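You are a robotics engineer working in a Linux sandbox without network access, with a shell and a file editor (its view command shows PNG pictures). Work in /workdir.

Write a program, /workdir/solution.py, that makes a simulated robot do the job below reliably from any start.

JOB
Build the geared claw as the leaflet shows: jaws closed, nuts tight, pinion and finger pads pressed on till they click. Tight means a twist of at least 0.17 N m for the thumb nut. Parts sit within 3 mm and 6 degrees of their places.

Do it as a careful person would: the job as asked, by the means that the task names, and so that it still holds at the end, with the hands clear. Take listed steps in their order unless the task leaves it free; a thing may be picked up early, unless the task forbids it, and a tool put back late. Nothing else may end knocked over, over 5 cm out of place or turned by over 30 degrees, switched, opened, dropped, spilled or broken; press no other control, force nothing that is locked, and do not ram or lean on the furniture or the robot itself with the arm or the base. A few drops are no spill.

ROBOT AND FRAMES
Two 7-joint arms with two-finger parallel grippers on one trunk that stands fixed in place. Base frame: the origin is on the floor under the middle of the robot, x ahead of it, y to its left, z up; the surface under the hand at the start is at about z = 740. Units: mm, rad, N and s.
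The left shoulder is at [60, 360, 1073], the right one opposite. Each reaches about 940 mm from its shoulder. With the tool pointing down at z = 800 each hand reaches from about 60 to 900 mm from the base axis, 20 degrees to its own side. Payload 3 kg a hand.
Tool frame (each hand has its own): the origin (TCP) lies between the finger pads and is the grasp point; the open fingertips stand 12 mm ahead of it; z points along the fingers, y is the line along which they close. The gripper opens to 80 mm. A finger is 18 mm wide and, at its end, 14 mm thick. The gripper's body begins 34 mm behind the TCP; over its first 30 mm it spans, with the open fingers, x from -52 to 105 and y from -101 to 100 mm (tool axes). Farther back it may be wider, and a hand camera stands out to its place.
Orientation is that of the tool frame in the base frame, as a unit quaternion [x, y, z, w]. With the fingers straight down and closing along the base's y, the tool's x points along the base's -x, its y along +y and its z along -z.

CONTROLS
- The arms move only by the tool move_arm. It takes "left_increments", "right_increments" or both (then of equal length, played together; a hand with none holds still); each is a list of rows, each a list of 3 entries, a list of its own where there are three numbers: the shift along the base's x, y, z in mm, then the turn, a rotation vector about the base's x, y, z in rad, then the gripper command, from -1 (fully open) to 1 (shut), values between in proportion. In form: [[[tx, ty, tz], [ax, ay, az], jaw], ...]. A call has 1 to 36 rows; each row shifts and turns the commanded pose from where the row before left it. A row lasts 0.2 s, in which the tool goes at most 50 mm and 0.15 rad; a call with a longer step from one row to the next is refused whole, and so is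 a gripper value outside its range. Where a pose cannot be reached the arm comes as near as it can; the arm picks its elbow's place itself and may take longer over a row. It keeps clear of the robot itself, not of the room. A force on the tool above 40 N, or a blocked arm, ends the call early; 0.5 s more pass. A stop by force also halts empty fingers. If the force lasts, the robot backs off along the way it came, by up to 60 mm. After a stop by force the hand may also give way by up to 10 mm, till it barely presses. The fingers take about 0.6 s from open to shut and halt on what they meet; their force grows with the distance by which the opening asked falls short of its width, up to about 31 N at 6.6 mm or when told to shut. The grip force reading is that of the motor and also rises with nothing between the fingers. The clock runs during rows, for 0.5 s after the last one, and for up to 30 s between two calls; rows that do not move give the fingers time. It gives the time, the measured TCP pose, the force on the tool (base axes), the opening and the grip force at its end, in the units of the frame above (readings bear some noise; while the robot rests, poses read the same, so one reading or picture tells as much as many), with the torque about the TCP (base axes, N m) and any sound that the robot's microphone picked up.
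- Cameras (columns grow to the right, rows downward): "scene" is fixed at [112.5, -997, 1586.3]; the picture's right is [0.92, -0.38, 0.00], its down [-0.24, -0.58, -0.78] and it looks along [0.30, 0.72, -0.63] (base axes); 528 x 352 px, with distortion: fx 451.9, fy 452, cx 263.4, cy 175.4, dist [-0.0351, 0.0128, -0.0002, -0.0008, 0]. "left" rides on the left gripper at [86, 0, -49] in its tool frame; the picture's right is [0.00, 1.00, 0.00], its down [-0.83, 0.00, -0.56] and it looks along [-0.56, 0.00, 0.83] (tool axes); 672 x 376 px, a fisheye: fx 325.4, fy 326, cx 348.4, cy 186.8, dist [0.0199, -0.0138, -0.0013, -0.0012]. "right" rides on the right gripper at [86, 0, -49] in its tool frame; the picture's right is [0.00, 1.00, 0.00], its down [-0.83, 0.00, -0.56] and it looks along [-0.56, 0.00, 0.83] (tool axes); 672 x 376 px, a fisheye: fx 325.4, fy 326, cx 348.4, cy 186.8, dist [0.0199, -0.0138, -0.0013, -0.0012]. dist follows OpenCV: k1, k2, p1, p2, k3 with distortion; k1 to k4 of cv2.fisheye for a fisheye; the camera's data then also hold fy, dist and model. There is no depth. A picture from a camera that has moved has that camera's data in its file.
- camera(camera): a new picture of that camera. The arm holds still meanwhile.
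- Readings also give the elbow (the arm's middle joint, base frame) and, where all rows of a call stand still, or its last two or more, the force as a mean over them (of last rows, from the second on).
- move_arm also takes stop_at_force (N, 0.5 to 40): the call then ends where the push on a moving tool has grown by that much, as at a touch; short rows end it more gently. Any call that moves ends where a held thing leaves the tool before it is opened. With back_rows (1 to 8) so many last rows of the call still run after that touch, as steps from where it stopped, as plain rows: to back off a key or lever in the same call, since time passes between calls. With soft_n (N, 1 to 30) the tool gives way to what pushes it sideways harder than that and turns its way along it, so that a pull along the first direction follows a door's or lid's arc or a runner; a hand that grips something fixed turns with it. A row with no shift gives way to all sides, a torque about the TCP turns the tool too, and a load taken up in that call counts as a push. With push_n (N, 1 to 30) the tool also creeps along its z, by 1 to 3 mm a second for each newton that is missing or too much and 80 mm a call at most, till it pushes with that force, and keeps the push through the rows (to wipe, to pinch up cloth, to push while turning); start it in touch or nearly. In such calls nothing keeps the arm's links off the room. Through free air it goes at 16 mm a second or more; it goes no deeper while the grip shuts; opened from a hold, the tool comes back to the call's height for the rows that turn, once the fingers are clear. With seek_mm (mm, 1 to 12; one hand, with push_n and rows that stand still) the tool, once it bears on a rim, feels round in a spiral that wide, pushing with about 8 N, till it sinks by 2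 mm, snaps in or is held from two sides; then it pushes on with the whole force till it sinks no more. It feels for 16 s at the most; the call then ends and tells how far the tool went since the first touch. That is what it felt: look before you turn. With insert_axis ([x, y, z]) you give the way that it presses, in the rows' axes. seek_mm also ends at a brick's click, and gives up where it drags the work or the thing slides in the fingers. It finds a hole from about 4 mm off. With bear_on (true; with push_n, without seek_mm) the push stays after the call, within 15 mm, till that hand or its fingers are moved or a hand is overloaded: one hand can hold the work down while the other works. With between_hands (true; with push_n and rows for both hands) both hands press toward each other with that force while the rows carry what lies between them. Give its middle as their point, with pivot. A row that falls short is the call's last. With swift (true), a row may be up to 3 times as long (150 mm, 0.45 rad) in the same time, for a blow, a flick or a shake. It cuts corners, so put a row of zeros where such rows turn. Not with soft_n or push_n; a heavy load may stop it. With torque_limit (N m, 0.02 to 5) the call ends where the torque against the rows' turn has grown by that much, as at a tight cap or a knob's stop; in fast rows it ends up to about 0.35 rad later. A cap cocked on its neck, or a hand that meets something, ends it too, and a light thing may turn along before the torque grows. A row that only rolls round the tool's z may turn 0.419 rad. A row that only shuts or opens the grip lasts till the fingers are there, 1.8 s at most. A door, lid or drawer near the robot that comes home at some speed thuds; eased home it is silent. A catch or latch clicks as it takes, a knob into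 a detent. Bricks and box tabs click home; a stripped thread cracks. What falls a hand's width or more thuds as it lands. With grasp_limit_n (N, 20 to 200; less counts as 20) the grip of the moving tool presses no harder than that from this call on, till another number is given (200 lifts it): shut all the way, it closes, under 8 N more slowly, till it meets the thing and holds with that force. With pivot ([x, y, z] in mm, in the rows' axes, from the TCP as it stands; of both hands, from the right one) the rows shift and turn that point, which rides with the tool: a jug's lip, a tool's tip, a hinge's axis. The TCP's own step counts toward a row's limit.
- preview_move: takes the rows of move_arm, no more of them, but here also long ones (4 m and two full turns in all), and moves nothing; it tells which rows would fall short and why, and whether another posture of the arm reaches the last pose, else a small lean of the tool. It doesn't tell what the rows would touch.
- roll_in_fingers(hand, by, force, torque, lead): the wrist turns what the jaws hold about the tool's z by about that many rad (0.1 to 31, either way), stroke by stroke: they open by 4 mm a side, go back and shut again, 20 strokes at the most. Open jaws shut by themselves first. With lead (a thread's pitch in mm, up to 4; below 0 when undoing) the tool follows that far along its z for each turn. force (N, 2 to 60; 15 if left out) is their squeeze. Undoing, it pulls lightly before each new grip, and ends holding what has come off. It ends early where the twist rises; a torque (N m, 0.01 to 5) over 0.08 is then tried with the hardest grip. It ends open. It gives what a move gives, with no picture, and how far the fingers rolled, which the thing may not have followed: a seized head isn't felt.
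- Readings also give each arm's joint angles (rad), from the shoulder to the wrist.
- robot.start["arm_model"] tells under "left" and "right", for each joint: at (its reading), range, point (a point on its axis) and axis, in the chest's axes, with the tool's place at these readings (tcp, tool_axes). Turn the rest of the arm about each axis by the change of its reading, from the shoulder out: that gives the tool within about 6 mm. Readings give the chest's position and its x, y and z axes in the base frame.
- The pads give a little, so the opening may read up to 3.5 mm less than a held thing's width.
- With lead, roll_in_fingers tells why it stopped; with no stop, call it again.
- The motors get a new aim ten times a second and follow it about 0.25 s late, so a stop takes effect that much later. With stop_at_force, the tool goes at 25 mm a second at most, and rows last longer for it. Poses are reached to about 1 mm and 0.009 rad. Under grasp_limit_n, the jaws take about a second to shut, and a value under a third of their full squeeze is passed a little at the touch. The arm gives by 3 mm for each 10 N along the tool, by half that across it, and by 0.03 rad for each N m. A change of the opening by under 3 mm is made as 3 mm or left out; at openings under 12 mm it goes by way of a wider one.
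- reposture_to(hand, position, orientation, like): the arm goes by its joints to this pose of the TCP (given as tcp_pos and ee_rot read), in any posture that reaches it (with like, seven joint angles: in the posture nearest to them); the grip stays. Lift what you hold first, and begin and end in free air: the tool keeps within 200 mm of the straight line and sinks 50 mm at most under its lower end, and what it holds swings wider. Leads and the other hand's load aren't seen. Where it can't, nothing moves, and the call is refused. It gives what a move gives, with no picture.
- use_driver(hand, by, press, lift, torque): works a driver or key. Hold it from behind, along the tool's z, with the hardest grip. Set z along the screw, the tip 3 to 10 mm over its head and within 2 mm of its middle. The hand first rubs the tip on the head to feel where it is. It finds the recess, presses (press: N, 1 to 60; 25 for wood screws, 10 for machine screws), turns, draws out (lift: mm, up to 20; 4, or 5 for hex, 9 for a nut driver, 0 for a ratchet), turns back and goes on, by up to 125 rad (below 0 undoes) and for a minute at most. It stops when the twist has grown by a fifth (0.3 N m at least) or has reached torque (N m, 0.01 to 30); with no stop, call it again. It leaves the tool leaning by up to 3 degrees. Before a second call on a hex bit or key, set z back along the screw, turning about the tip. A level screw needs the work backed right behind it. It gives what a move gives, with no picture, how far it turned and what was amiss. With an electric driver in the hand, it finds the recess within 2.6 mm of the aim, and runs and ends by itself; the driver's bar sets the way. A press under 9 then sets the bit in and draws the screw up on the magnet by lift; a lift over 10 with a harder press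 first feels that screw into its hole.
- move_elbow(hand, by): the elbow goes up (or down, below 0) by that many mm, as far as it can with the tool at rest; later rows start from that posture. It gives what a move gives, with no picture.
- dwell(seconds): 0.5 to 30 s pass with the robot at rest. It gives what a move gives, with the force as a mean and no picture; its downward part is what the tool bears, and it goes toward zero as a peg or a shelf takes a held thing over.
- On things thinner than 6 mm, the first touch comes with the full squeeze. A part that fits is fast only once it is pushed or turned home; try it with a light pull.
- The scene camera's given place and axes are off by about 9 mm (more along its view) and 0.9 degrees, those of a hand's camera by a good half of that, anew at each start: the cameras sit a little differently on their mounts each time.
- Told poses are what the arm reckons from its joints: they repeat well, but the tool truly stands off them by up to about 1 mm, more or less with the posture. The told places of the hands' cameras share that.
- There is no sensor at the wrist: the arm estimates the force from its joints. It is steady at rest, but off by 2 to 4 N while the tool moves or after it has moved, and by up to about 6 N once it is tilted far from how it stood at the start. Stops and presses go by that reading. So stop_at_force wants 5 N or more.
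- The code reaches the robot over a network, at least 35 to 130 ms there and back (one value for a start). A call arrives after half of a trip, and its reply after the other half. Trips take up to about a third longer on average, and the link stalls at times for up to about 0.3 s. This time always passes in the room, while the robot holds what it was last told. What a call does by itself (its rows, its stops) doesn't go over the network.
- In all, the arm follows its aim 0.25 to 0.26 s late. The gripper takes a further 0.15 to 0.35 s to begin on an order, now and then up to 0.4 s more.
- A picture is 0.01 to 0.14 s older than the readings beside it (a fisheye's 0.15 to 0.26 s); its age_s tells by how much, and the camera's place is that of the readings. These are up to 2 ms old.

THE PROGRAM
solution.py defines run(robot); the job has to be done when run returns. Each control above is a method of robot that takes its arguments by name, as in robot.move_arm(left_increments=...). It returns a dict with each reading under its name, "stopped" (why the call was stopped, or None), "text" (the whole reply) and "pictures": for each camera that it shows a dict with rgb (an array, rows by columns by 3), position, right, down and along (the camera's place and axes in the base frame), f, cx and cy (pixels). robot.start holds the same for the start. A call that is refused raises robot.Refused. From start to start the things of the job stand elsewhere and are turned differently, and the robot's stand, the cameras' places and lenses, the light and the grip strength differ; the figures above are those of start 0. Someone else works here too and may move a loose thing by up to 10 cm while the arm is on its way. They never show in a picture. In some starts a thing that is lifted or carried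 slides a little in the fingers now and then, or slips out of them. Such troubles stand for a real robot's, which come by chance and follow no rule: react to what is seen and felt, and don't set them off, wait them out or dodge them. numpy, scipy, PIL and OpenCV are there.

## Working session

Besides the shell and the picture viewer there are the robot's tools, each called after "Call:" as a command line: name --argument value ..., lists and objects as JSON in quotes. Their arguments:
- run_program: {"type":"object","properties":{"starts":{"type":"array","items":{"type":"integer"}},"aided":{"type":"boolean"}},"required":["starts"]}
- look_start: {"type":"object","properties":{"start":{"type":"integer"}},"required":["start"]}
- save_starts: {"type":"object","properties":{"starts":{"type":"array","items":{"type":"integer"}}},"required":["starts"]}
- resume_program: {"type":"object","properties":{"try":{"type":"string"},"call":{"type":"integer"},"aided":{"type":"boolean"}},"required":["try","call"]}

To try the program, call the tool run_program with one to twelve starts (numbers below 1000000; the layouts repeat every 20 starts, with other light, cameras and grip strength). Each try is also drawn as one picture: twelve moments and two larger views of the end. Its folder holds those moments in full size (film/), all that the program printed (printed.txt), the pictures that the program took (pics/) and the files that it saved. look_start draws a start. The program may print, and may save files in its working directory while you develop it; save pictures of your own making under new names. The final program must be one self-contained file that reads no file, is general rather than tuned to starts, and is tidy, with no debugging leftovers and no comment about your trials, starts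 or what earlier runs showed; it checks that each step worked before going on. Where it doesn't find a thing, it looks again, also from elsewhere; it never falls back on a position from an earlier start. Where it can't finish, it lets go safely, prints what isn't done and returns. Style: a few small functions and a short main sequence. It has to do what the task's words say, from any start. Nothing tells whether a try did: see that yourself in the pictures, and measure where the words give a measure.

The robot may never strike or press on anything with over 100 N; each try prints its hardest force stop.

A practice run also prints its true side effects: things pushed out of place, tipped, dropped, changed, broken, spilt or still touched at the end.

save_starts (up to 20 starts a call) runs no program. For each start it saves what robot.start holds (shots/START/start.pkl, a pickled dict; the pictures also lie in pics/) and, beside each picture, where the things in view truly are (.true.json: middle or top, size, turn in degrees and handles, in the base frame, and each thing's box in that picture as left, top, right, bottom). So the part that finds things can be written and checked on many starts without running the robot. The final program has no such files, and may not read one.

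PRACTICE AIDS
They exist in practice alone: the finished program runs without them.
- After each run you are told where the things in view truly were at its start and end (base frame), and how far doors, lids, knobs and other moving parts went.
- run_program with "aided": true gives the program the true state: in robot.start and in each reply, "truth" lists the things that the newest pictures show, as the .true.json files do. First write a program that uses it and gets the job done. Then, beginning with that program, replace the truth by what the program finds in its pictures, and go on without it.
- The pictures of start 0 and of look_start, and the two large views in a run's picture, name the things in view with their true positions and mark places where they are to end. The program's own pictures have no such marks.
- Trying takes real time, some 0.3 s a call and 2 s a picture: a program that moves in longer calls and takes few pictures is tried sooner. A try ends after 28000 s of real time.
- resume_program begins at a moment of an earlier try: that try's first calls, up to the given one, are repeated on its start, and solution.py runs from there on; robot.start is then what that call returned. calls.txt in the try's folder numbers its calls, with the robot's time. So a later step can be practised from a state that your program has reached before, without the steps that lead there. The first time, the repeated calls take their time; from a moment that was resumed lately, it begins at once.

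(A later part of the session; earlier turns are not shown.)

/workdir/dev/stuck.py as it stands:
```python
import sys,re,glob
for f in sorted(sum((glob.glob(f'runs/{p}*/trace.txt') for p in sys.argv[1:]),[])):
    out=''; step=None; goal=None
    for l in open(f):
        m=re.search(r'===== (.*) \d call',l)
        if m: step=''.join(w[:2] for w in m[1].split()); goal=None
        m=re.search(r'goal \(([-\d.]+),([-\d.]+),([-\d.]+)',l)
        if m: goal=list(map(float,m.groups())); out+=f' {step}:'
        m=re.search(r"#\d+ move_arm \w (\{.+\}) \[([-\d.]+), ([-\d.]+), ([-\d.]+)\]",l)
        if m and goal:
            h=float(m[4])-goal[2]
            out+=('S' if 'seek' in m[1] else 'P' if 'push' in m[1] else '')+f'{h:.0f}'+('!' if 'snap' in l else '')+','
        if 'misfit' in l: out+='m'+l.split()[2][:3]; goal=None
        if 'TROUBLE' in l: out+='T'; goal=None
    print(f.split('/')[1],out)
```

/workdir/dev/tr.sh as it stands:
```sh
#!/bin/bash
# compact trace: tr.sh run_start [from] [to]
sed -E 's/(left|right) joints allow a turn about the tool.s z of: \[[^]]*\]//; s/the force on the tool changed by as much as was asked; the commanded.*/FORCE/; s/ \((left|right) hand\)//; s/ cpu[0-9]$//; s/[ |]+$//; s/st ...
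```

Call:
run_program --starts '[172,161,167,169,178,157]' --aided true

```text
start 172: the program ran to its end; ended at 2021 s after 600 calls; force stops 1, the hardest at 40 N; side effects: none; picture: runs/032_start172/film.png
truly, at the start (base frame, mm): micro servo middle [562.0, 46.0, 770.0], turned 58.0 degrees; bridge plate middle [405.0, -290.0, 765.0], turned -90.0 degrees; red jaw middle [546.0, 120.0, 771.0], turned -90.0 degrees; nylon spacer middle [458.0, 168.0, 759.0], turned 65.0 degrees; green jaw middle [546.0, -260.0, 771.0], turned -90.0 degrees; nylon spacer middle [538.0, 231.0, 759.0], turned 171.0 degrees; white pinion middle [378.0, -94.0, 764.0], turned 101.0 degrees; thumb nut middle [317.0, -292.0, 752.0], turned -89.0 degrees; finger pad middle [510.0, 45.0, 761.0], turned 90.0 degrees; thumb nut middle [594.0, -323.0, 760.0], turned -85.0 degrees; finger pad middle [619.0, 65.0, 761.0], turned -101.0 degrees; claw base middle [520.0, -70.0, 786.0], turned -90.0 degrees; claw project board middle [490.0, -70.0, 751.0], turned -90.0 degrees; geared claw leaflet middle [801.0, -124.0, 873.0], turned -96.0 degrees
truly, at the end (base frame, mm): bridge plate middle [540.0, -70.0, 801.0], turned -90.0 degrees; red jaw middle [507.0, -44.0, 798.0], turned -93.0 degrees; green jaw middle [506.0, -93.0, 798.0], turned -92.0 degrees; white pinion middle [583.0, -46.0, 798.0], turned 90.0 degrees; thumb nut middle [540.0, -94.0, 811.0], turned 73.0 degrees; finger pad middle [454.0, -57.0, 805.0], turned 87.0 degrees; thumb nut middle [540.0, -46.0, 811.0], turned -79.0 degrees; finger pad middle [453.0, -98.0, 797.0], turned -48.0 degrees
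servo: it has slipped out of the fingers
green jaw: it has slipped out of the fingers
green jaw: the grip on the green jaw is not right
green jaw: the grip on the green jaw is not right
The claw is built.

start 161: the program ran to its end; ended at 1770 s after 537 calls; force stops 1, the hardest at 40 N; side effects: none; picture: runs/032_start161/film.png
truly, at the start (base frame, mm): micro servo middle [675.0, 138.0, 770.0], turned -19.0 degrees; bridge plate middle [455.0, -190.0, 765.0], turned -90.0 degrees; red jaw middle [596.0, 220.0, 771.0], turned -90.0 degrees; nylon spacer middle [512.0, 256.0, 759.0], turned 175.0 degrees; green jaw middle [596.0, -160.0, 771.0], turned -90.0 degrees; nylon spacer middle [381.0, -23.0, 759.0], turned 0.0 degrees; white pinion middle [444.0, 62.0, 764.0], turned 36.0 degrees; thumb nut middle [690.0, -155.0, 760.0], turned -144.0 degrees; finger pad middle [545.0, 166.0, 761.0], turned 108.0 degrees; thumb nut middle [698.0, -107.0, 760.0], turned 29.0 degrees; finger pad middle [499.0, 134.0, 761.0], turned -2.0 degrees; claw base middle [570.0, 30.0, 786.0], turned -90.0 degrees; claw project board middle [540.0, 30.0, 751.0], turned -90.0 degrees; geared claw leaflet middle [869.0, 63.0, 873.0], turned -87.0 degrees
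truly, at the end (base frame, mm): bridge plate middle [589.0, 29.0, 801.0], turned -90.0 degrees; red jaw middle [555.0, 54.0, 798.0], turned -90.0 degrees; green jaw middle [555.0, 6.0, 798.0], turned -91.0 degrees; white pinion middle [631.0, 53.0, 798.0], turned 90.0 degrees; thumb nut middle [589.0, 5.0, 811.0], turned -135.0 degrees; finger pad middle [503.0, 22.0, 805.0], turned 128.0 degrees; thumb nut middle [589.0, 53.0, 811.0], turned 7.0 degrees; finger pad middle [503.0, 39.0, 805.0], turned -50.0 degrees
left spacer: it has slipped out of the fingers
red jaw: it has slipped out of the fingers
bridge: it has slipped out of the fingers
green finger pad: it has slipped out of the fingers
The claw is built.

start 167: the program ran to its end; ended at 1935 s after 556 calls; force stops 0; side effects: none; picture: runs/032_start167/film.png
truly, at the start (base frame, mm): micro servo middle [584.0, 46.0, 770.0], turned -26.0 degrees; bridge plate middle [355.0, -290.0, 765.0], turned -90.0 degrees; red jaw middle [496.0, 120.0, 771.0], turned -90.0 degrees; nylon spacer middle [315.0, 101.0, 759.0], turned -82.0 degrees; green jaw middle [496.0, -260.0, 771.0], turned -90.0 degrees; nylon spacer middle [290.0, -59.0, 759.0], turned -28.0 degrees; white pinion middle [540.0, -180.0, 764.0], turned -90.0 degrees; thumb nut middle [347.0, -183.0, 760.0], turned 68.0 degrees; finger pad middle [576.0, -34.0, 761.0], turned -107.0 degrees; thumb nut middle [330.0, 59.0, 760.0], turned -140.0 degrees; finger pad middle [427.0, 28.0, 761.0], turned -162.0 degrees; claw base middle [470.0, -70.0, 786.0], turned -90.0 degrees; claw project board middle [440.0, -70.0, 751.0], turned -90.0 degrees; purple t-shirt middle [918.0, -400.0, 1085.0], its own corners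 (two of the hem, then the upper outer ends) [[969.0, -411.0, 1052.0], [963.0, -374.0, 1051.0], [891.0, -341.0, 1051.0], [924.0, -512.0, 1057.0]], the middle of its top edge [869.0, -413.0, 1051.0], 17% lying open; geared claw leaflet middle [774.0, -45.0, 873.0], turned -83.0 degrees
truly, at the end (base frame, mm): micro servo middle [531.0, -50.0, 778.0], turned -90.0 degrees; bridge plate middle [489.0, -69.0, 801.0], turned -90.0 degrees; red jaw middle [455.0, -47.0, 798.0], turned -88.0 degrees; green jaw middle [456.0, -95.0, 798.0], turned -87.0 degrees; white pinion middle [531.0, -45.0, 798.0], turned 118.0 degrees; thumb nut middle [490.0, -93.0, 811.0], turned 72.0 degrees; finger pad middle [403.0, -83.0, 805.0], turned 163.0 degrees; thumb nut middle [489.0, -45.0, 811.0], turned 135.0 degrees; finger pad middle [404.0, -64.0, 805.0], turned -88.0 degrees
left spacer: it has slipped out of the fingers
bridge: it has slipped out of the fingers
pinion: it has slipped out of the fingers
red finger pad: it has slipped out of the fingers
The claw is built.

start 169: the program ran to its end; ended at 2945 s after 881 calls; force stops 0; side effects: none; picture: runs/032_start169/film.png
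truly, at the start (base frame, mm): micro servo middle [551.0, 128.0, 770.0], turned 159.0 degrees; bridge plate middle [355.0, -190.0, 765.0], turned -90.0 degrees; red jaw middle [496.0, 220.0, 771.0], turned -90.0 degrees; nylon spacer middle [261.0, 138.0, 745.0], turned -46.0 degrees; green jaw middle [496.0, -160.0, 771.0], turned -90.0 degrees; nylon spacer middle [305.0, 105.0, 759.0], turned -86.0 degrees; white pinion middle [325.0, -6.0, 764.0], turned 158.0 degrees; thumb nut middle [345.0, -94.0, 760.0], turned 49.0 degrees; finger pad middle [408.0, 174.0, 761.0], turned -129.0 degrees; thumb nut middle [614.0, 132.0, 752.0], turned 86.0 degrees; finger pad middle [492.0, 129.0, 761.0], turned 59.0 degrees; geared claw leaflet middle [739.0, 30.0, 873.0], turned -90.0 degrees; purple t-shirt middle [918.0, -300.0, 1085.0], its own corners (two of the hem, then the upper outer ends) [[969.0, -311.0, 1052.0], [963.0, -274.0, 1051.0], [891.0, -241.0, 1051.0], [924.0, -412.0, 1057.0]], the middle of its top edge [869.0, -313.0, 1051.0], 17% lying open; claw base middle [470.0, 30.0, 786.0], turned -90.0 degrees; claw project board middle [440.0, 30.0, 751.0], turned -90.0 degrees; orange t-shirt middle [912.0, 451.0, 1085.0], its own corners (two of the hem, then the upper outer ends) [[885.0, 493.0, 1051.0], [922.0, 454.0, 1051.0], [888.0, 342.0, 1051.0], [878.0, 420.0, 1051.0]], the middle of its top edge [897.0, 429.0, 1120.0], 16% lying open
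truly, at the end (base frame, mm): micro servo middle [532.0, 49.0, 778.0], turned -90.0 degrees; bridge plate middle [489.0, 30.0, 801.0], turned -90.0 degrees; red jaw middle [456.0, 54.0, 798.0], turned -90.0 degrees; green jaw middle [456.0, 6.0, 798.0], turned -90.0 degrees; nylon spacer middle [489.0, 54.0, 783.0], turned -86.0 degrees; white pinion middle [532.0, 54.0, 798.0], turned -1.0 degrees; thumb nut middle [490.0, 6.0, 811.0], turned 88.0 degrees; finger pad middle [404.0, 21.0, 805.0], turned -99.0 degrees; thumb nut middle [489.0, 54.0, 811.0], turned -135.0 degrees; finger pad middle [404.0, 39.0, 805.0], turned 61.0 degrees
servo: it stays 17 mm above its seat
servo: it has slipped out of the fingers
servo: it has slipped out of the fingers
right spacer: it has slipped out of the fingers
right spacer: the spacer has moved
green jaw: it has slipped out of the fingers
bridge: it has slipped out of the fingers
right thumb nut: it has slipped out of the fingers
pinion: it has slipped out of the fingers
The claw is built.

start 178: the program ran to its end; ended at 1506 s after 447 calls; force stops 0; side effects: none; picture: runs/032_start178/film.png
truly, at the start (base frame, mm): micro servo middle [536.0, 155.0, 770.0], turned -157.0 degrees; bridge plate middle [405.0, -190.0, 765.0], turned -90.0 degrees; red jaw middle [546.0, 220.0, 771.0], turned -90.0 degrees; nylon spacer middle [624.0, 275.0, 759.0], turned 126.0 degrees; green jaw middle [546.0, -160.0, 771.0], turned -90.0 degrees; nylon spacer middle [402.0, 150.0, 759.0], turned 154.0 degrees; white pinion middle [590.0, -80.0, 764.0], turned -90.0 degrees; thumb nut middle [321.0, 162.0, 751.0], turned 64.0 degrees; finger pad middle [488.0, 141.0, 761.0], turned 164.0 degrees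; thumb nut middle [339.0, -234.0, 760.0], turned -20.0 degrees; finger pad middle [631.0, 96.0, 761.0], turned -3.0 degrees; claw base middle [520.0, 30.0, 786.0], turned -90.0 degrees; claw project board middle [490.0, 30.0, 751.0], turned -90.0 degrees; geared claw leaflet middle [829.0, 44.0, 873.0], turned -78.0 degrees
truly, at the end (base frame, mm): micro servo middle [582.0, 50.0, 778.0], turned -89.0 degrees; bridge plate middle [539.0, 31.0, 801.0], turned -89.0 degrees; red jaw middle [506.0, 54.0, 798.0], turned -90.0 degrees; green jaw middle [506.0, 6.0, 798.0], turned -90.0 degrees; white pinion middle [582.0, 55.0, 798.0], turned -151.0 degrees; thumb nut middle [539.0, 54.0, 811.0], turned 180.0 degrees; finger pad middle [454.0, 39.0, 805.0], turned 165.0 degrees; thumb nut middle [540.0, 6.0, 811.0], turned 45.0 degrees; finger pad middle [454.0, 21.0, 805.0], turned -93.0 degrees
left spacer: it has slipped out of the fingers
bridge: it has slipped out of the fingers
The claw is built.

start 157: the program ran to its end; ended at 2366 s after 662 calls; force stops 0; side effects: none; picture: runs/032_start157/film.png
truly, at the start (base frame, mm): micro servo middle [703.0, 119.0, 770.0], turned -13.0 degrees; bridge plate middle [555.0, -240.0, 765.0], turned -90.0 degrees; red jaw middle [696.0, 170.0, 771.0], turned -90.0 degrees; nylon spacer middle [612.0, 243.0, 759.0], turned 16.0 degrees; green jaw middle [696.0, -210.0, 771.0], turned -90.0 degrees; nylon spacer middle [482.0, 151.0, 759.0], turned -158.0 degrees; white pinion middle [740.0, -130.0, 764.0], turned -90.0 degrees; thumb nut middle [534.0, -148.0, 760.0], turned -25.0 degrees; finger pad middle [631.0, 114.0, 761.0], turned -85.0 degrees; thumb nut middle [457.0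, -233.0, 746.0], turned 66.0 degrees; finger pad middle [778.0, 81.0, 761.0], turned 168.0 degrees; claw base middle [670.0, -20.0, 786.0], turned -90.0 degrees; claw project board middle [640.0, -20.0, 751.0], turned -90.0 degrees; geared claw leaflet middle [930.0, -65.0, 873.0], turned -88.0 degrees
truly, at the end (base frame, mm): bridge plate middle [690.0, -20.0, 801.0], turned -90.0 degrees; red jaw middle [656.0, 4.0, 798.0], turned -90.0 degrees; green jaw middle [656.0, -43.0, 798.0], turned -90.0 degrees; white pinion middle [733.0, 5.0, 798.0], turned -122.0 degrees; thumb nut middle [690.0, 4.0, 811.0], turned -51.0 degrees; finger pad middle [604.0, -11.0, 805.0], turned -115.0 degrees; thumb nut middle [690.0, -44.0, 811.0], turned 44.0 degrees; finger pad middle [604.0, -29.0, 805.0], turned 77.0 degrees
left spacer: it has slipped out of the fingers
right spacer: it has slipped out of the fingers
red jaw: it has slipped out of the fingers
red jaw: the red jaw is not where it was
red jaw: the red jaw is not where it was
bridge: it has slipped out of the fingers
pinion: it has slipped out of the fingers
red finger pad: it has slipped out of the fingers
The claw is built.
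```

```bash
cd /workdir && wc -l src/*.py && python3 dev/stuck.py 032 | head -80
```

```text
  260 src/s1_shapes.py
  306 src/s2_vision.py
  179 src/s3_motion.py
  309 src/s4_bench.py
  188 src/s5_plan.py
  370 src/s6_job.py
 1612 total
032_start157  se:15,-0,m0.6Tm0.9m0.9T risp:21,1,m0.7TTT reja:10,6,4,P4,m0.5 grja:1,m0.5T br:0,m0.8 lethnu: lethnu:-0,m0.5 rithnu: rithnu:-1,m0.4T pi:6,4,P1,P-0!,m0.9T refipa:9,1,P-0!,m1.3 grfipa:1,P-1!,m1.1
032_start161  se:16,15,P1,m0.9T lesp:1,m0.8 risp:1,m0.9T reja:11,1,m0.4 grja:10,1,m0.6T br:1,m0.7 lethnu: lethnu:-0,m0.8 rithnu: rithnu:-1,m1.0 pi:6,1,P1,P-0!,m1.0 refipa:9,9,P8,S-2!,m1.7T grfipa:1,P0,P-1!,m1.1
032_start167  se:16,16,P16,S0,m0.5T lesp:21,1,m0.4 risp:0,m0.3 reja:10,10,P9,S-1,m0.8 grja:10,10,P9,S-0,m0.4T br:-0,m0.8 lethnu: lethnu:-0,m0.6 rithnu: rithnu:-1,m0.3T pi:6,6,P6,S6,S-1!,m0.8T refipa:0,P-1!,m1.2 grfipa:1,P-0!,m0.8
032_start169  se:17,17,P17,S17,S17,S17,TTT se:16,16,P16,S0,m1.1 lesp:1,1,m0.7TT risp:0,0,m0.5 reja:10,1,m0.5T grja:10,1,1,m0.6T br:20,0,m1.1 lethnu: lethnu:-1,m0.9T rithnu: rithnu:-0,m0.5T pi:2,P1,P0!,m1.2 refipa:8,1,P0,P-1!,m1.2 grfipa:13,P-1!,m1.2
032_start172 T se:15,-0,m1.1 lesp:0,m1.1 risp:1,1,m0.7 reja:0,m0.6TTT grja:10,8,7,P2,m0.3 br:0,m0.7 lethnu: lethnu:-1,m0.4 rithnu: rithnu:-1,m0.4 pi:2,P1,P0!,m1.2 refipa:1,P-1!,m0.9 grfipa:11,11,P9,S1,P-0,P-0,P-1,minf
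032_start178  se:-0,m0.8T lesp:22,22,P22,S2,m0.7 risp:0,m0.7 reja:10,10,P9,S1,m0.8 grja:10,10,P0,m0.5T br:0,m0.5 lethnu: lethnu:-1,m0.3 rithnu: rithnu:0,m0.4 pi:1,P1,P-0!,m0.7 refipa:8,1,P-0!,m1.4 grfipa:1,P0!,m1.4
```

```bash
cd /workdir && cat src/s6_job.py
```

```text
# ---------------------------------------------------------------- handling

def reach_for(bench, part, plan, views):
    """Brings the open fingers round a part, aiming by a last look at it."""
    hand, shape = plan.hand, part.kind.shape
    hand.opening = plan.width + PLAY
    bench.travel(hand, raised(part.where @ plan.hold, 32))
    view, others = hand.look(), bench.around(part.middle, part)
    alike = [earlier for earlier in views[:1] if earlier.lens is hand.lens]
    part.where = fit(shape, part.where, [view] + alike, (1.5, 1.5, 0.4, 0, 0, 2 * bool(part.kind.period)), others)
    if match(shape, part.where, [view], others) < 0.2:
        raise Trouble(f"the {part.kind.name} has moved")
    hand.move(raised(part.where @ plan.hold, 26), step=4)
    if hand.lower(part.where @ plan.hold, 4.0) > 2.5:
        raise Trouble(f"the fingers met something beside the {part.kind.name}")


def lift(bench, hand):
    """Lifts the load clear. On a bolt it is first set straight, or it would jam and take the base along."""
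    part, held = hand.load
    where, way = hand.tool @ held, [hand.tool]
    if np.hypot(*(where - part.seat)[:2, 3]) < 5 and 1.5 < lean(where) < 15:
        rise = (part.kind.shape.skin[:, :2] @ where[2, :2]).max()
        way.append(pose(where[:3, 3] + rise * UP, turn("z", heading(where[:, 0]))) @ inverse(held))
    hand.move(*way[1:], bench.over(way[-1]), step=10)


def pick_up(bench, part, plan):
    hand = plan.hand
    x, _, z = (inverse(hand.tool) @ part.where @ plan.hold)[:3, 3]
    hand.grip(0)
    if not -4 < hand.width - plan.width < 2:
        raise Trouble(f"the grip on the {part.kind.name} is not right")
    hand.load, hand.bite = (part, pose([x, 0, z]) @ inverse(plan.hold)), hand.width
    lift(bench, hand)


def check_load(bench, hand, view):
    """Sees how the part lies in the fingers, along which it may have slid and between which it may have turned."""
    part, held = hand.load
    shape, pads = part.kind.shape, view.tool @ pose([0, 0, 8])
    others = bench.around(view.tool[:3, 3], part)
    ways = [pads @ nudge([0, 0, z, 0, tilt, 0]) @ pose([0, 0, -8]) @ held
            for z, tilt in grid((0, 1.5, -1.5, 3, -3, 4.5), (0, -4, 4, -8, 8, -12, 12, -17, 17))]
    start = max(ways, key=lambda way: match(shape, way, [view], others))
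    slid = fit(shape, start, [view], (0.3, 0.3, 2, 0.5, 3, 0.5), others, pads)
    steady = fit(shape, ways[0], [view], (0.7, 0.2, 0.3, 0, 0.5, 0.3), others, pads)
    quality, part.where = max((match(shape, slid, [view], others) - 0.08, slid),
                              (match(shape, steady, [view], others), steady), key=lambda entry: entry[0])
    hand.load = part, inverse(view.tool) @ part.where
    if quality < 0.12:
        raise Trouble(f"the {part.kind.name} does not lie in the fingers as it should")


def let_go(bench, hand):
    if hand.load:
        hand.load[0].where = hand.tool @ hand.load[1]
    hand.load = None
    if hand.opening < hand.width - 0.5:
        hand.grip(min(80, hand.width + PLAY + 1))
    hand.move(bench.over(hand.tool), step=20)


def set_down(bench, hand, target):
    bench.travel(hand, raised(target @ inverse(hand.load[1]), 45))
    if hand.lower(target @ inverse(hand.load[1]), 4.0) > 12:
        raise Trouble("something lies in the way")
    let_go(bench, hand)


def put_away(bench, hand):
    """Sets what the hand holds down on a free spot, or failing that on whatever is below."""
    lift(bench, hand)
    tried = [hand.tool]
    for target in parking(bench, hand, hand.load[0], inverse(hand.load[1]), hand.width):
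        if hand.load and len(tried) < 4 and all(np.linalg.norm((target - other)[:2, 3]) > 30 for other in tried):
            tried.append(target)
            with suppress(Trouble):
                return set_down(bench, hand, target)
    if hand.load:
        hand.lower(raised(hand.tool, bench.level(TABLE_Z) - hand.tool[2, 3]), 5)


def recover(bench):
    """Frees both hands."""
    for hand in bench.hands:
        with suppress(Trouble):
            if hand.load:
                put_away(bench, hand)
        with suppress(Trouble):
            let_go(bench, hand)


# ---------------------------------------------------------------- the job

def slide_on(hand, goal):
    """Lowers the held part onto its seat; where it catches, pushes a little and then feels round for the hole."""
    if hand.lower(raised(goal, -1)) < 3:
        return
    for urge in [dict(push_n=8)] + 3 * [dict(push_n=12, seek_mm=4)]:
        hand.stay(6, **urge)
        left = hand.tool[2, 3] - goal[2, 3]
        if left < 4.5:
            return
    raise Trouble(f"it stays {left:.0f} mm above its seat")


def press_on(hand, goal):
    """Presses a push fit in, harder until it clicks, feeling round for the hole if it does not enter."""
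    clicks = hand.clicks
    hand.lower(goal)
    for force in (16, 22, 25, 28, 30):
        if hand.clicks > clicks:
            return
        *aside, height = (hand.tool - goal)[:3, 3]
        if force == 16 or height < 3.5:
            hand.stay(10, push_n=force)
            continue
        if np.hypot(*aside) > 3:
            hand.move(raised(hand.tool, 3), raised(goal, height + 3), step=3)
        hand.stay(3, push_n=force, seek_mm=4)
    if hand.clicks <= clicks and hand.tool[2, 3] - goal[2, 3] > 3:
        raise Trouble("it does not go on")


def tighten(hand):
    for _ in range(6):
        hand.act("roll_in_fingers", hand=hand.side, by=31, lead=1, torque=0.3, force=15)
        if "torque asked for" in hand.reply["text"]:
            return
    raise Trouble("it does not get tight")


def screw_on(hand, goal):
    """Starts a nut on its thread and turns it until it is tight."""
    slide_on(hand, raised(goal, 7))
    part, held = hand.load
    part.where, hand.load, hand.opening = goal @ held, None, hand.width + PLAY
    tighten(hand)


@dataclass
class Step:
    name: str
    kind: Kind
    place: tuple           # on the base, or on the carrier
    entry: float           # how far above its seat it is still clear of everything
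    fasten: object
    carrier: str = ""
    yaw: object = lambda red: 0    # its turn on the base, given that of the red jaw


AJAR = 2.0    # the jaws go on this far open, so that one tip does not land on the other
STEPS = (
    Step("servo", SERVOS, (60.9, 18.95, -16), 16, slide_on),
    Step("left spacer", SPACERS, (BOLT_X, BOLT_Y, 0), 39, slide_on),
    Step("right spacer", SPACERS, (BOLT_X, -BOLT_Y, 0), 39, slide_on),
    Step("red jaw", RED_JAWS, (BOLT_X, BOLT_Y, 10), 29, slide_on, yaw=lambda red: -AJAR),
    Step("green jaw", GREEN_JAWS, (BOLT_X, -BOLT_Y, 10), 29, slide_on, yaw=lambda red: max(-red, AJAR / 2)),
    Step("bridge", BRIDGES, (BOLT_X, 0, 20), 19, slide_on),
    Step("left thumb nut", NUTS, (BOLT_X, BOLT_Y, 26), 13, screw_on),
    Step("right thumb nut", NUTS, (BOLT_X, -BOLT_Y, 26), 13, screw_on),
    Step("pinion", PINIONS, (0, 5.3, 26), 10, press_on, "servo", yaw=lambda red: -4 / 3 * red),
    Step("red finger pad", PADS, (PIN_X, -PIN_Y, 9.5), 9, press_on, "red jaw"),
    Step("green finger pad", PADS, (PIN_X, PIN_Y, 9.5), 9, press_on, "green jaw"),
)


def swing_of(bench, name):
    """By how much a mounted part is turned against the base."""
    return heading((inverse(bench.base) @ bench.mounted[name].where)[:, 0])


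def seat_of(bench, step):
    carrier = bench.mounted[step.carrier].where if step.carrier else bench.base
    yaw = heading(bench.base[:, 0]) + step.yaw(swing_of(bench, "red jaw") if "red jaw" in bench.mounted else 0)
    return pose(apply(carrier, step.place), turn("z", yaw))


def follow_claw(bench, views):
    """Updates the base, which has play in its holder, and the servo and jaws, which have play on it."""
    before, others, sideways = bench.base, bench.around(bench.base[:3, 3])[2:], np.arange(-8, 8.1, 0.5)
    _, shoved = search(BASE, "orange", [before], views, grid(sideways, sideways, [0]), others)[0]
    near, far = (fit(BASE, start, views, (1.5, 1.5, 0.5, 0, 0, 1), others, reaches=(5, 3, 2))
                 for start in (before, shoved))
    bench.base = far if match(BASE, far, views, others) > match(BASE, near, views, others) + 0.05 else near
    for part in bench.mounted.values():
        part.where = bench.base @ inverse(before) @ part.where
    for name in {"servo", "red jaw", "green jaw"} & set(bench.mounted):
        part = bench.mounted[name]
        shape, others = part.kind.shape, bench.around(part.middle, part)
        if name != "servo":
            ways = [part.where @ pose(axes=turn("z", yaw)) for yaw in sorted(np.arange(-24, 25, 1.5), key=abs)]
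            part.where = max(ways, key=lambda way: match(shape, way, views, others))
        part.where = fit(shape, part.where, views, (0.2, 0.2, 0, 0, 0, 1.5), others, part.where)
    for step in STEPS:
        if step.carrier and step.name in bench.mounted:
            bench.mounted[step.name].where = seat_of(bench, step)


def put_on(bench, step, plan):
    """Carries the held part over its seat, aims by what the camera sees there, and fastens it."""
    hand = plan.hand
    spin = inverse(hand.load[0].seat) @ plan.target
    bench.travel(hand, raised(plan.target @ inverse(hand.load[1]), step.entry + 12))
    view = hand.look()
    check_load(bench, hand, view)
    follow_claw(bench, [view])
    part, held = hand.load
    goal = seat_of(bench, step) @ spin @ inverse(held)
    off_axis = step.fasten is not slide_on and np.hypot(*held[:2, 3]) > 2
    if lean(goal) < 175 or off_axis or not bench.relief(0, part).clears(goal, plan.width, -0.5):
        raise Trouble("it has slid too far in the fingers")
    hand.move(raised(goal, step.entry + 4), step=4)
    step.fasten(hand, goal)
    if step.fasten is not slide_on:
        bench.mounted[step.name] = part
    elif np.hypot(*held[:2, 3]) > 10:
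        check_load(bench, hand, hand.look())
        if lean(part.where) > 10:
            raise Trouble("it has caught and turned in the fingers")
    let_go(bench, hand)


def misfit(bench, step, part, views):
    """How far a part is from its seat, in mm, with every two degrees of lean or turn counting as one."""
    seat, shape, others = seat_of(bench, step), part.kind.shape, bench.around(part.middle, part)
    found = []
    for lift in np.arange(0, step.entry + 2, 2):
        where = fit(shape, raised(seat, lift), views, (1, 1, 1, 2, 2, 3 * bool(part.kind.period)), others)
        found.append((match(shape, where, views, others) - 0.003 * lift, where))
    quality, where = max(found, key=lambda entry: entry[0])
    off = inverse(seat) @ where
    return max(np.linalg.norm(off[:3, 3]), lean(off) / 2, abs(heading(off[:, 0])) / 2) if quality > 0.25 else np.inf


def look_at_claw(bench, point):
    """Two close views of a point of the claw, if possible by the hand that is there."""
    for hand in sorted(bench.hands, key=lambda hand: hand is not bench.busy):
        views = [view_from(bench, hand, tool) for tool in close_stands(bench, hand, point)[:2]]
        if len(views) == 2:
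            follow_claw(bench, views)
            return views
    raise Trouble("the claw cannot be seen")


def bring_to_seat(bench, step, part, failures):
    """Takes a part to its seat, by way of the board if it has to be gripped anew; gives views of it there."""
    for regrips in range(5):
        views, part.seat = examine(bench, part), seat_of(bench, step)
        off = np.linalg.norm((part.where - part.seat)[:3, 3])
        if off < 3 and step.kind is not NUTS:
            follow_claw(bench, views)
            if misfit(bench, step, part, views) < 2.2:
                return views
        plan = make_plan(bench, part, failures + regrips // 3)
        reach_for(bench, part, plan, views)
        if not plan.seats:
            pick_up(bench, part, plan)
            set_down(bench, plan.hand, plan.target)
            continue
        if off < 5 and step.kind is NUTS:
            tighten(plan.hand)
            let_go(bench, plan.hand)
        else:
            pick_up(bench, part, plan)
            put_on(bench, step, plan)
        return look_at_claw(bench, part.middle + 8 * UP)
    raise Trouble("the part does not come upright")


def attempt(bench, step, failures):
    if not bench.loose(step.kind):
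        raise Trouble("the part was not found")
    part = min(bench.loose(step.kind), key=lambda part: np.linalg.norm(part.middle - seat_of(bench, step)[:3, 3]))
    views = bring_to_seat(bench, step, part, failures)
    if misfit(bench, step, part, views) > 2.2 and step.name not in bench.mounted:
        raise Trouble("it does not sit right")
    part.where, bench.mounted[step.name] = seat_of(bench, step), part


TRIES = 8


def mount(bench, step):
    for failures in range(TRIES):
        try:
            return attempt(bench, step, failures)
        except Trouble as trouble:
            print(f"{step.name}: {trouble}")
            recover(bench)
            if step.name in bench.mounted:
                return
            with suppress(Trouble):
                survey(bench, look_again(bench, failures))
    raise Trouble(f"the {step.name} could not be fitted")


def press_down(bench, part):
    top = part.where[:3, 3] + (part.kind.shape.skin[:, 2].max() + 12) * UP
    hand, tips = easiest(bench, [pose(top, attitude(heading(bench.base[:, 0]) + yaw)) for yaw in (90, -90)])
    hand.opening = 0.0
    bench.travel(hand, raised(tips, 15))
    hand.lower(tips)
    hand.stay(10, push_n=26)
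    hand.move(bench.over(tips), step=20)


def press_home(bench):
    """Presses on the push fits while one has not clicked or has popped out; tells if all are home."""
    pressed = [bench.mounted[step.name] for step in STEPS if step.fasten is press_on and step.name in bench.mounted]
    for part in pressed[::-1] * 2:
        if bench.clicks() < len(pressed):
            with suppress(Trouble):
                press_down(bench, part)
    return bench.clicks() >= len(pressed)


def pinch_tips(bench, swing):
    """Draws the jaws' tips together by their pins or pads."""
    span = 2 * (BOLT_Y - PIN_Y) + (16.4 if "red finger pad" in bench.mounted else 4.4)
    hand, tips = easiest(bench, [bench.base @ pose([BOLT_X + PIN_X, 0, 33.5], attitude(yaw)) for yaw in (0, 180)])
    hand.opening = min(80, span + 14 + 3.2 * swing)
    bench.travel(hand, raised(tips, 25))
    if hand.lower(tips) < 3:
        hand.grip(span)
        hand.grip(span + 14)
    hand.move(bench.over(tips), step=20)


def close_jaws(bench):
    """Closes the jaws if they have swung open; tells if they are closed."""
    for tolerance in (1.0, 1.3, 1.6, 2.0):
        with suppress(Trouble):
            look_at_claw(bench, apply(bench.base, [BOLT_X + PIN_X / 2, 0, 25]))
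            red, green = swing_of(bench, "red jaw"), swing_of(bench, "green jaw")
            if max(abs(red), abs(green), green - red) < tolerance:
                return True
            pinch_tips(bench, max(abs(red), abs(green)))
    return False


def build(bench):
    take_stock(bench)
    for step in STEPS:
        if step.kind in (BRIDGES, PINIONS):
            close_jaws(bench)
        mount(bench, step)
        press_home(bench)
    if not close_jaws(bench):
        raise Trouble("the jaws do not close fully")
    if not press_home(bench):
        raise Trouble("a push fit has not clicked home")


def run(robot):
    bench = Bench(robot)
    try:
        build(bench)
        print("The claw is built.")
    except Trouble as trouble:
        missing = [step.name for step in STEPS if step.name not in bench.mounted]
        print(f"Not finished: {trouble}. Not fitted: {', '.join(missing) or 'nothing'}.")
        if bench.base is not None:
            recover(bench)
    for hand in bench.hands:
        with suppress(Trouble):
            bench.park(hand)
```

```bash
cd /workdir && W=220 dev/tr.sh 032_start172 | tail -75
```

```text
[1411] misfit 0.48
[1411] ===== right thumb nut 0 call 427
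[1452] examine 4 views (323.7,-292.1,751.5|y-178.4,l90.3) q0.49 fill0.60 cpu20
[1452] preview left hand would fall short: row 6,7,8,9,10 (row 6: the arm would meet the other arm; short by 0.0 mm and 0.175 rad; another posture of the arm reaches the last pose)
[1452] preview left hand would fall short: row 6,7,8,9,10 (row 6: the arm would meet the other arm; short by 0.0 mm and 0.175 rad; another posture of the arm reaches the last pose)
[1452] preview left hand would fall short: row 6,7,8 (row 6: the arm would meet the other arm; short by 0.0 mm and 0.087 rad; another posture of the arm reaches the last pose)
[1452] preview left hand would fall short: row 6,7,8 (row 6: the arm would meet the other arm; short by 0.0 mm and 0.087 rad; another posture of the arm reaches the last pose)
[1452] make_plan left seats=False pick(312.2,-292.4,756.6|[ 2. -30. -0.]) e0.80 place(420.4,68.0,769.6|[-80. 30. -0.]) e0.03 grip[-0. 0. 6.] lean>30
[1475] reach_for refit [0.04 0.27 0.05]
[1480] pick_up w22.6 held[-7.01 0. 10.23]
[1502] examine 2 views (421.0,64.3,753.6|y-0.0,l0.0) q0.79 fill0.83
[1512] make_plan right seats=True pick(421.0,64.3,769.1|[105. 0. 0.]) e0.07 place(539.1,-93.7,819.3|[75. -0. 0.]) e0.04 grip[ 0. -0. 7.] lean>0
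[1522] reach_for refit [0.03 0.47 0.26]
[1526] pick_up w22.6 held[ 0.12 -0. 16.02]
[1530] check_load d[-0.46 0.18 -0.5 ] rot[0. 0. 0.] m0.67
[1530] follow_claw (520.4,-69.6,778.1|y0.5,l0.0) ser(60.4,18.2,-16.0|y-0.4,l0.0) red(18.4,24.1,10.0|y0.6,l0.0) gre(18.5,-24.3,10.0|y0.6,l0.0)
[1534] goal (539.3,-93.8,819.7|[75. -0. -0.]) at (539.3,-94.0,836.6|[75. -0. -0.])
[1534] goal (539.3,-93.8,826.7|[75. -0. -0.]) at (539.3,-94.0,836.6|[75. -0. -0.])
[1598] #468 roll_in_fingers r {'by': 31,'lead': 1,'torque': 0.3,'force': 15} [539.1,-93.6,823.0] F [-0.6,-1.0,0.8] w 35.8 fingers rolled: 18.85 | strokes: 7
[1658] #469 roll_in_fingers r {'by': 31,'lead': 1,'torque': 0.3,'force': 15} [538.6,-93.6,821.8] F [1.2,-0.2,0.9] w 35.8 fingers rolled: 15.708 | strokes: 6
[1700] #470 roll_in_fingers r {'by': 31,'lead': 1,'torque': 0.3,'force': 15} [539.0,-93.9,821.1] F [0.3,-0.2,1.0] w 35.5 fingers rolled: 3.77 | strokes: 5 | stopped: the twist at the wrist rose to the torque asked for
[1711] follow_claw (519.6,-69.7,778.1|y0.5,l0.0) ser(60.4,18.8,-16.0|y-0.7,l0.0) red(18.4,23.9,10.0|y1.5,l0.0) gre(18.9,-24.1,10.0|y1.1,l0.0)
[1711] misfit 0.43
[1723] follow_claw (520.1,-69.7,777.9|y0.6,l0.0) ser(60.0,19.1,-16.0|y-0.4,l0.0) red(18.2,23.9,10.0|y1.4,l0.0) gre(18.8,-24.0,10.0|y1.1,l0.0)
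[1744] follow_claw (520.1,-69.6,777.8|y0.7,l0.0) ser(60.1,19.0,-16.0|y-0.2,l0.0) red(18.3,23.9,10.0|y0.4,l0.0) gre(18.7,-24.1,10.0|y-0.6,l0.0)
[1744] ===== pinion 0 call 489
[1755] examine 2 views (377.7,-93.5,753.7|y10.6,l0.0) q0.62 fill0.67
[1755] make_plan right seats=True pick(377.7,-93.5,775.7|[26. -0. 0.]) e0.60 place(580.0,-44.6,809.8|[15. -0. 0.]) e0.42 grip[-0. 0. 7.] lean>0
[1769] reach_for refit [0.01 0.06 0.37]
[1773] pick_up w13.0 held[-0.04 -0. 21.79]
[1776] check_load d[-0.22 0.23 -0.06] rot[ 0. -0.11 0.02] m0.62
[1776] follow_claw (519.7,-69.6,777.7|y0.6,l0.0) ser(60.3,19.1,-16.0|y0.4,l0.0) red(18.8,24.0,10.0|y0.5,l0.0) gre(18.9,-24.2,10.0|y-0.6,l0.0)
[1780] goal (579.6,-44.8,809.5|[15. 0. 0.]) at (579.7,-45.4,823.8|[15. 0. 0.])
[1784] #505 r {'push_n': 16} [580.9,-44.0,810.8] F [-1.7,-2.5,15.6] w 13.0
[1787] #506 r {'push_n': 22} [581.3,-44.2,809.7] F [-1.4,-4.1,21.3] w 13.0 heard: snap
[1802] follow_claw (519.9,-69.6,778.0|y0.8,l0.0) ser(60.3,19.3,-16.0|y0.3,l0.0) red(18.4,24.0,10.0|y0.5,l0.0) gre(18.7,-24.1,10.0|y-0.4,l0.0)
[1802] misfit 1.21
[1802] ===== red finger pad 0 call 513
[1820] examine 2 views (509.7,44.8,753.9|y-0.0,l0.0) q0.80 fill1.00
[1820] make_plan left seats=True pick(509.7,44.8,767.9|[-90. 0. 0.]) e0.07 place(452.8,-62.1,811.5|[-89. 0. 0.]) e0.09 grip[0. 0. 7.] lean>0
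[1831] reach_for refit [ 0.11 -0.07 -0.31]
[1832] #524 l {} [510.2,44.0,770.3] F [-1.3,0.2,5.1] w 16.8 stops so far: 1,the hardest at 40 N | stopped in row 2: the force on the tool passed its limit at 40 N (the readings are from after the stop); the commanded pos
[1835] pick_up w16.8 held[ 0.2 0. 14. ]
[1838] check_load d[0.01 0.22 4.34] rot[-0.25 3.97 0.01] m0.61
[1838] follow_claw (520.3,-69.6,777.8|y0.8,l0.0) ser(60.3,19.3,-16.0|y0.1,l0.0) red(18.7,23.9,10.0|y0.6,l0.0) gre(18.8,-24.3,10.0|y-0.3,l0.0)
[1841] goal (453.4,-61.3,815.6|[-89. -4. -0.]) at (453.3,-61.5,828.9|[-89. -4. -0.])
[1846] #530 l {'push_n': 16} [453.3,-62.4,814.9] F [-6.5,4.4,15.8] w 16.1 heard: snap
[1859] follow_claw (520.5,-69.9,777.8|y0.7,l0.0) ser(60.3,19.3,-16.0|y0.1,l0.0) red(18.9,23.9,10.0|y0.4,l0.0) gre(18.7,-24.2,10.0|y-0.5,l0.0)
[1859] misfit 0.90
[1859] ===== green finger pad 0 call 537
[1872] examine 2 views (618.6,64.9,754.2|y0.0,l0.0) q0.79 fill1.00
[1872] make_plan left seats=True pick(618.6,64.9,768.2|[-120. 0. 0.]) e0.35 place(453.9,-79.3,811.3|[-89. 0. 0.]) e0.15 grip[0. 0. 7.] lean>0
[1886] reach_for refit [ 0.15 -0.14 -0.57]
[1890] pick_up w14.2 held[-0.12 0. 13.81]
[1893] check_load d[1.15 0.04 0.23] rot[-0. 0.02 -0. ] m0.57
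[1893] follow_claw (520.7,-70.2,777.8|y0.8,l0.0) ser(60.3,19.3,-16.0|y0.2,l0.0) red(19.2,23.9,10.0|y0.3,l0.0) gre(18.8,-24.4,10.0|y-0.4,l0.0)
[1896] goal (454.2,-81.2,811.4|[-89. -0. 0.]) at (454.3,-81.2,824.0|[-89. -0. 0.])
[1898] #552 l {'saf': 7} [454.5,-81.2,822.4] F [0.2,-0.2,2.3] w 15.6 stopped in row 4: FORCE
[1899] #553 l {'saf': 7} [454.1,-81.2,822.4] F [-0.1,-2.3,0.2] w 15.6 stopped in row 3: FORCE
[1902] #554 l {'push_n': 16} [454.9,-83.2,820.8] F [0.0,-1.3,15.8] w 15.6
[1913] #555 l {'push_n': 22,'seek_mm': 4} [455.2,-87.6,812.0] F [-1.8,-2.5,3.1] w 15.6 the left tool went since the first touch: [0.5,-4.3,-9.0] | stopped in row 3: it sank and bears again,or is held from two sides; the 
[1916] #556 l {'push_n': 25} [457.0,-90.8,811.0] F [-7.1,0.1,25.1] w 15.6
[1918] #557 l {'push_n': 28} [457.9,-91.9,811.0] F [-5.1,-2.5,26.2] w 15.6
[1921] #558 l {'push_n': 30} [458.1,-92.7,810.7] F [-5.8,-2.6,29.1] w 15.6
[1935] follow_claw (520.2,-69.4,777.7|y-0.3,l0.0) ser(60.3,19.3,-16.0|y0.2,l0.0) red(19.2,24.0,10.0|y-1.7,l0.0) gre(18.4,-24.3,10.0|y-2.8,l0.0)
[1935] misfit inf
[1947] #568 l {'push_n': 26} [454.0,-75.6,819.6] F [-5.1,3.9,26.3] w 0.0
[1954] #572 l {'saf': 7} [453.3,-57.1,825.0] F [-0.7,-0.9,3.1] w 0.0 stopped in row 6: FORCE
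[1957] #573 l {'push_n': 26} [453.5,-57.6,824.7] F [-7.0,6.0,24.6] w 0.0
[1973] #579 r {'push_n': 26} [581.7,-43.9,820.4] F [-6.6,-3.8,26.3] w 0.0
[1988] #585 l {'push_n': 26} [454.8,-74.8,819.7] F [-6.6,7.3,27.3] w 0.0
[1998] #590 l {'push_n': 26} [453.7,-57.9,824.9] F [-7.9,8.8,26.3] w 0.0
[2011] #595 r {'saf': 7} [580.4,-44.2,820.7] F [-0.3,0.4,4.8] w 0.0 stopped in row 6: FORCE
[2014] #597 r {'push_n': 26} [581.4,-43.9,820.6] F [-7.2,-2.2,25.9] w 0.0
[2021] cpu 818.084772193 maxrss 272
```

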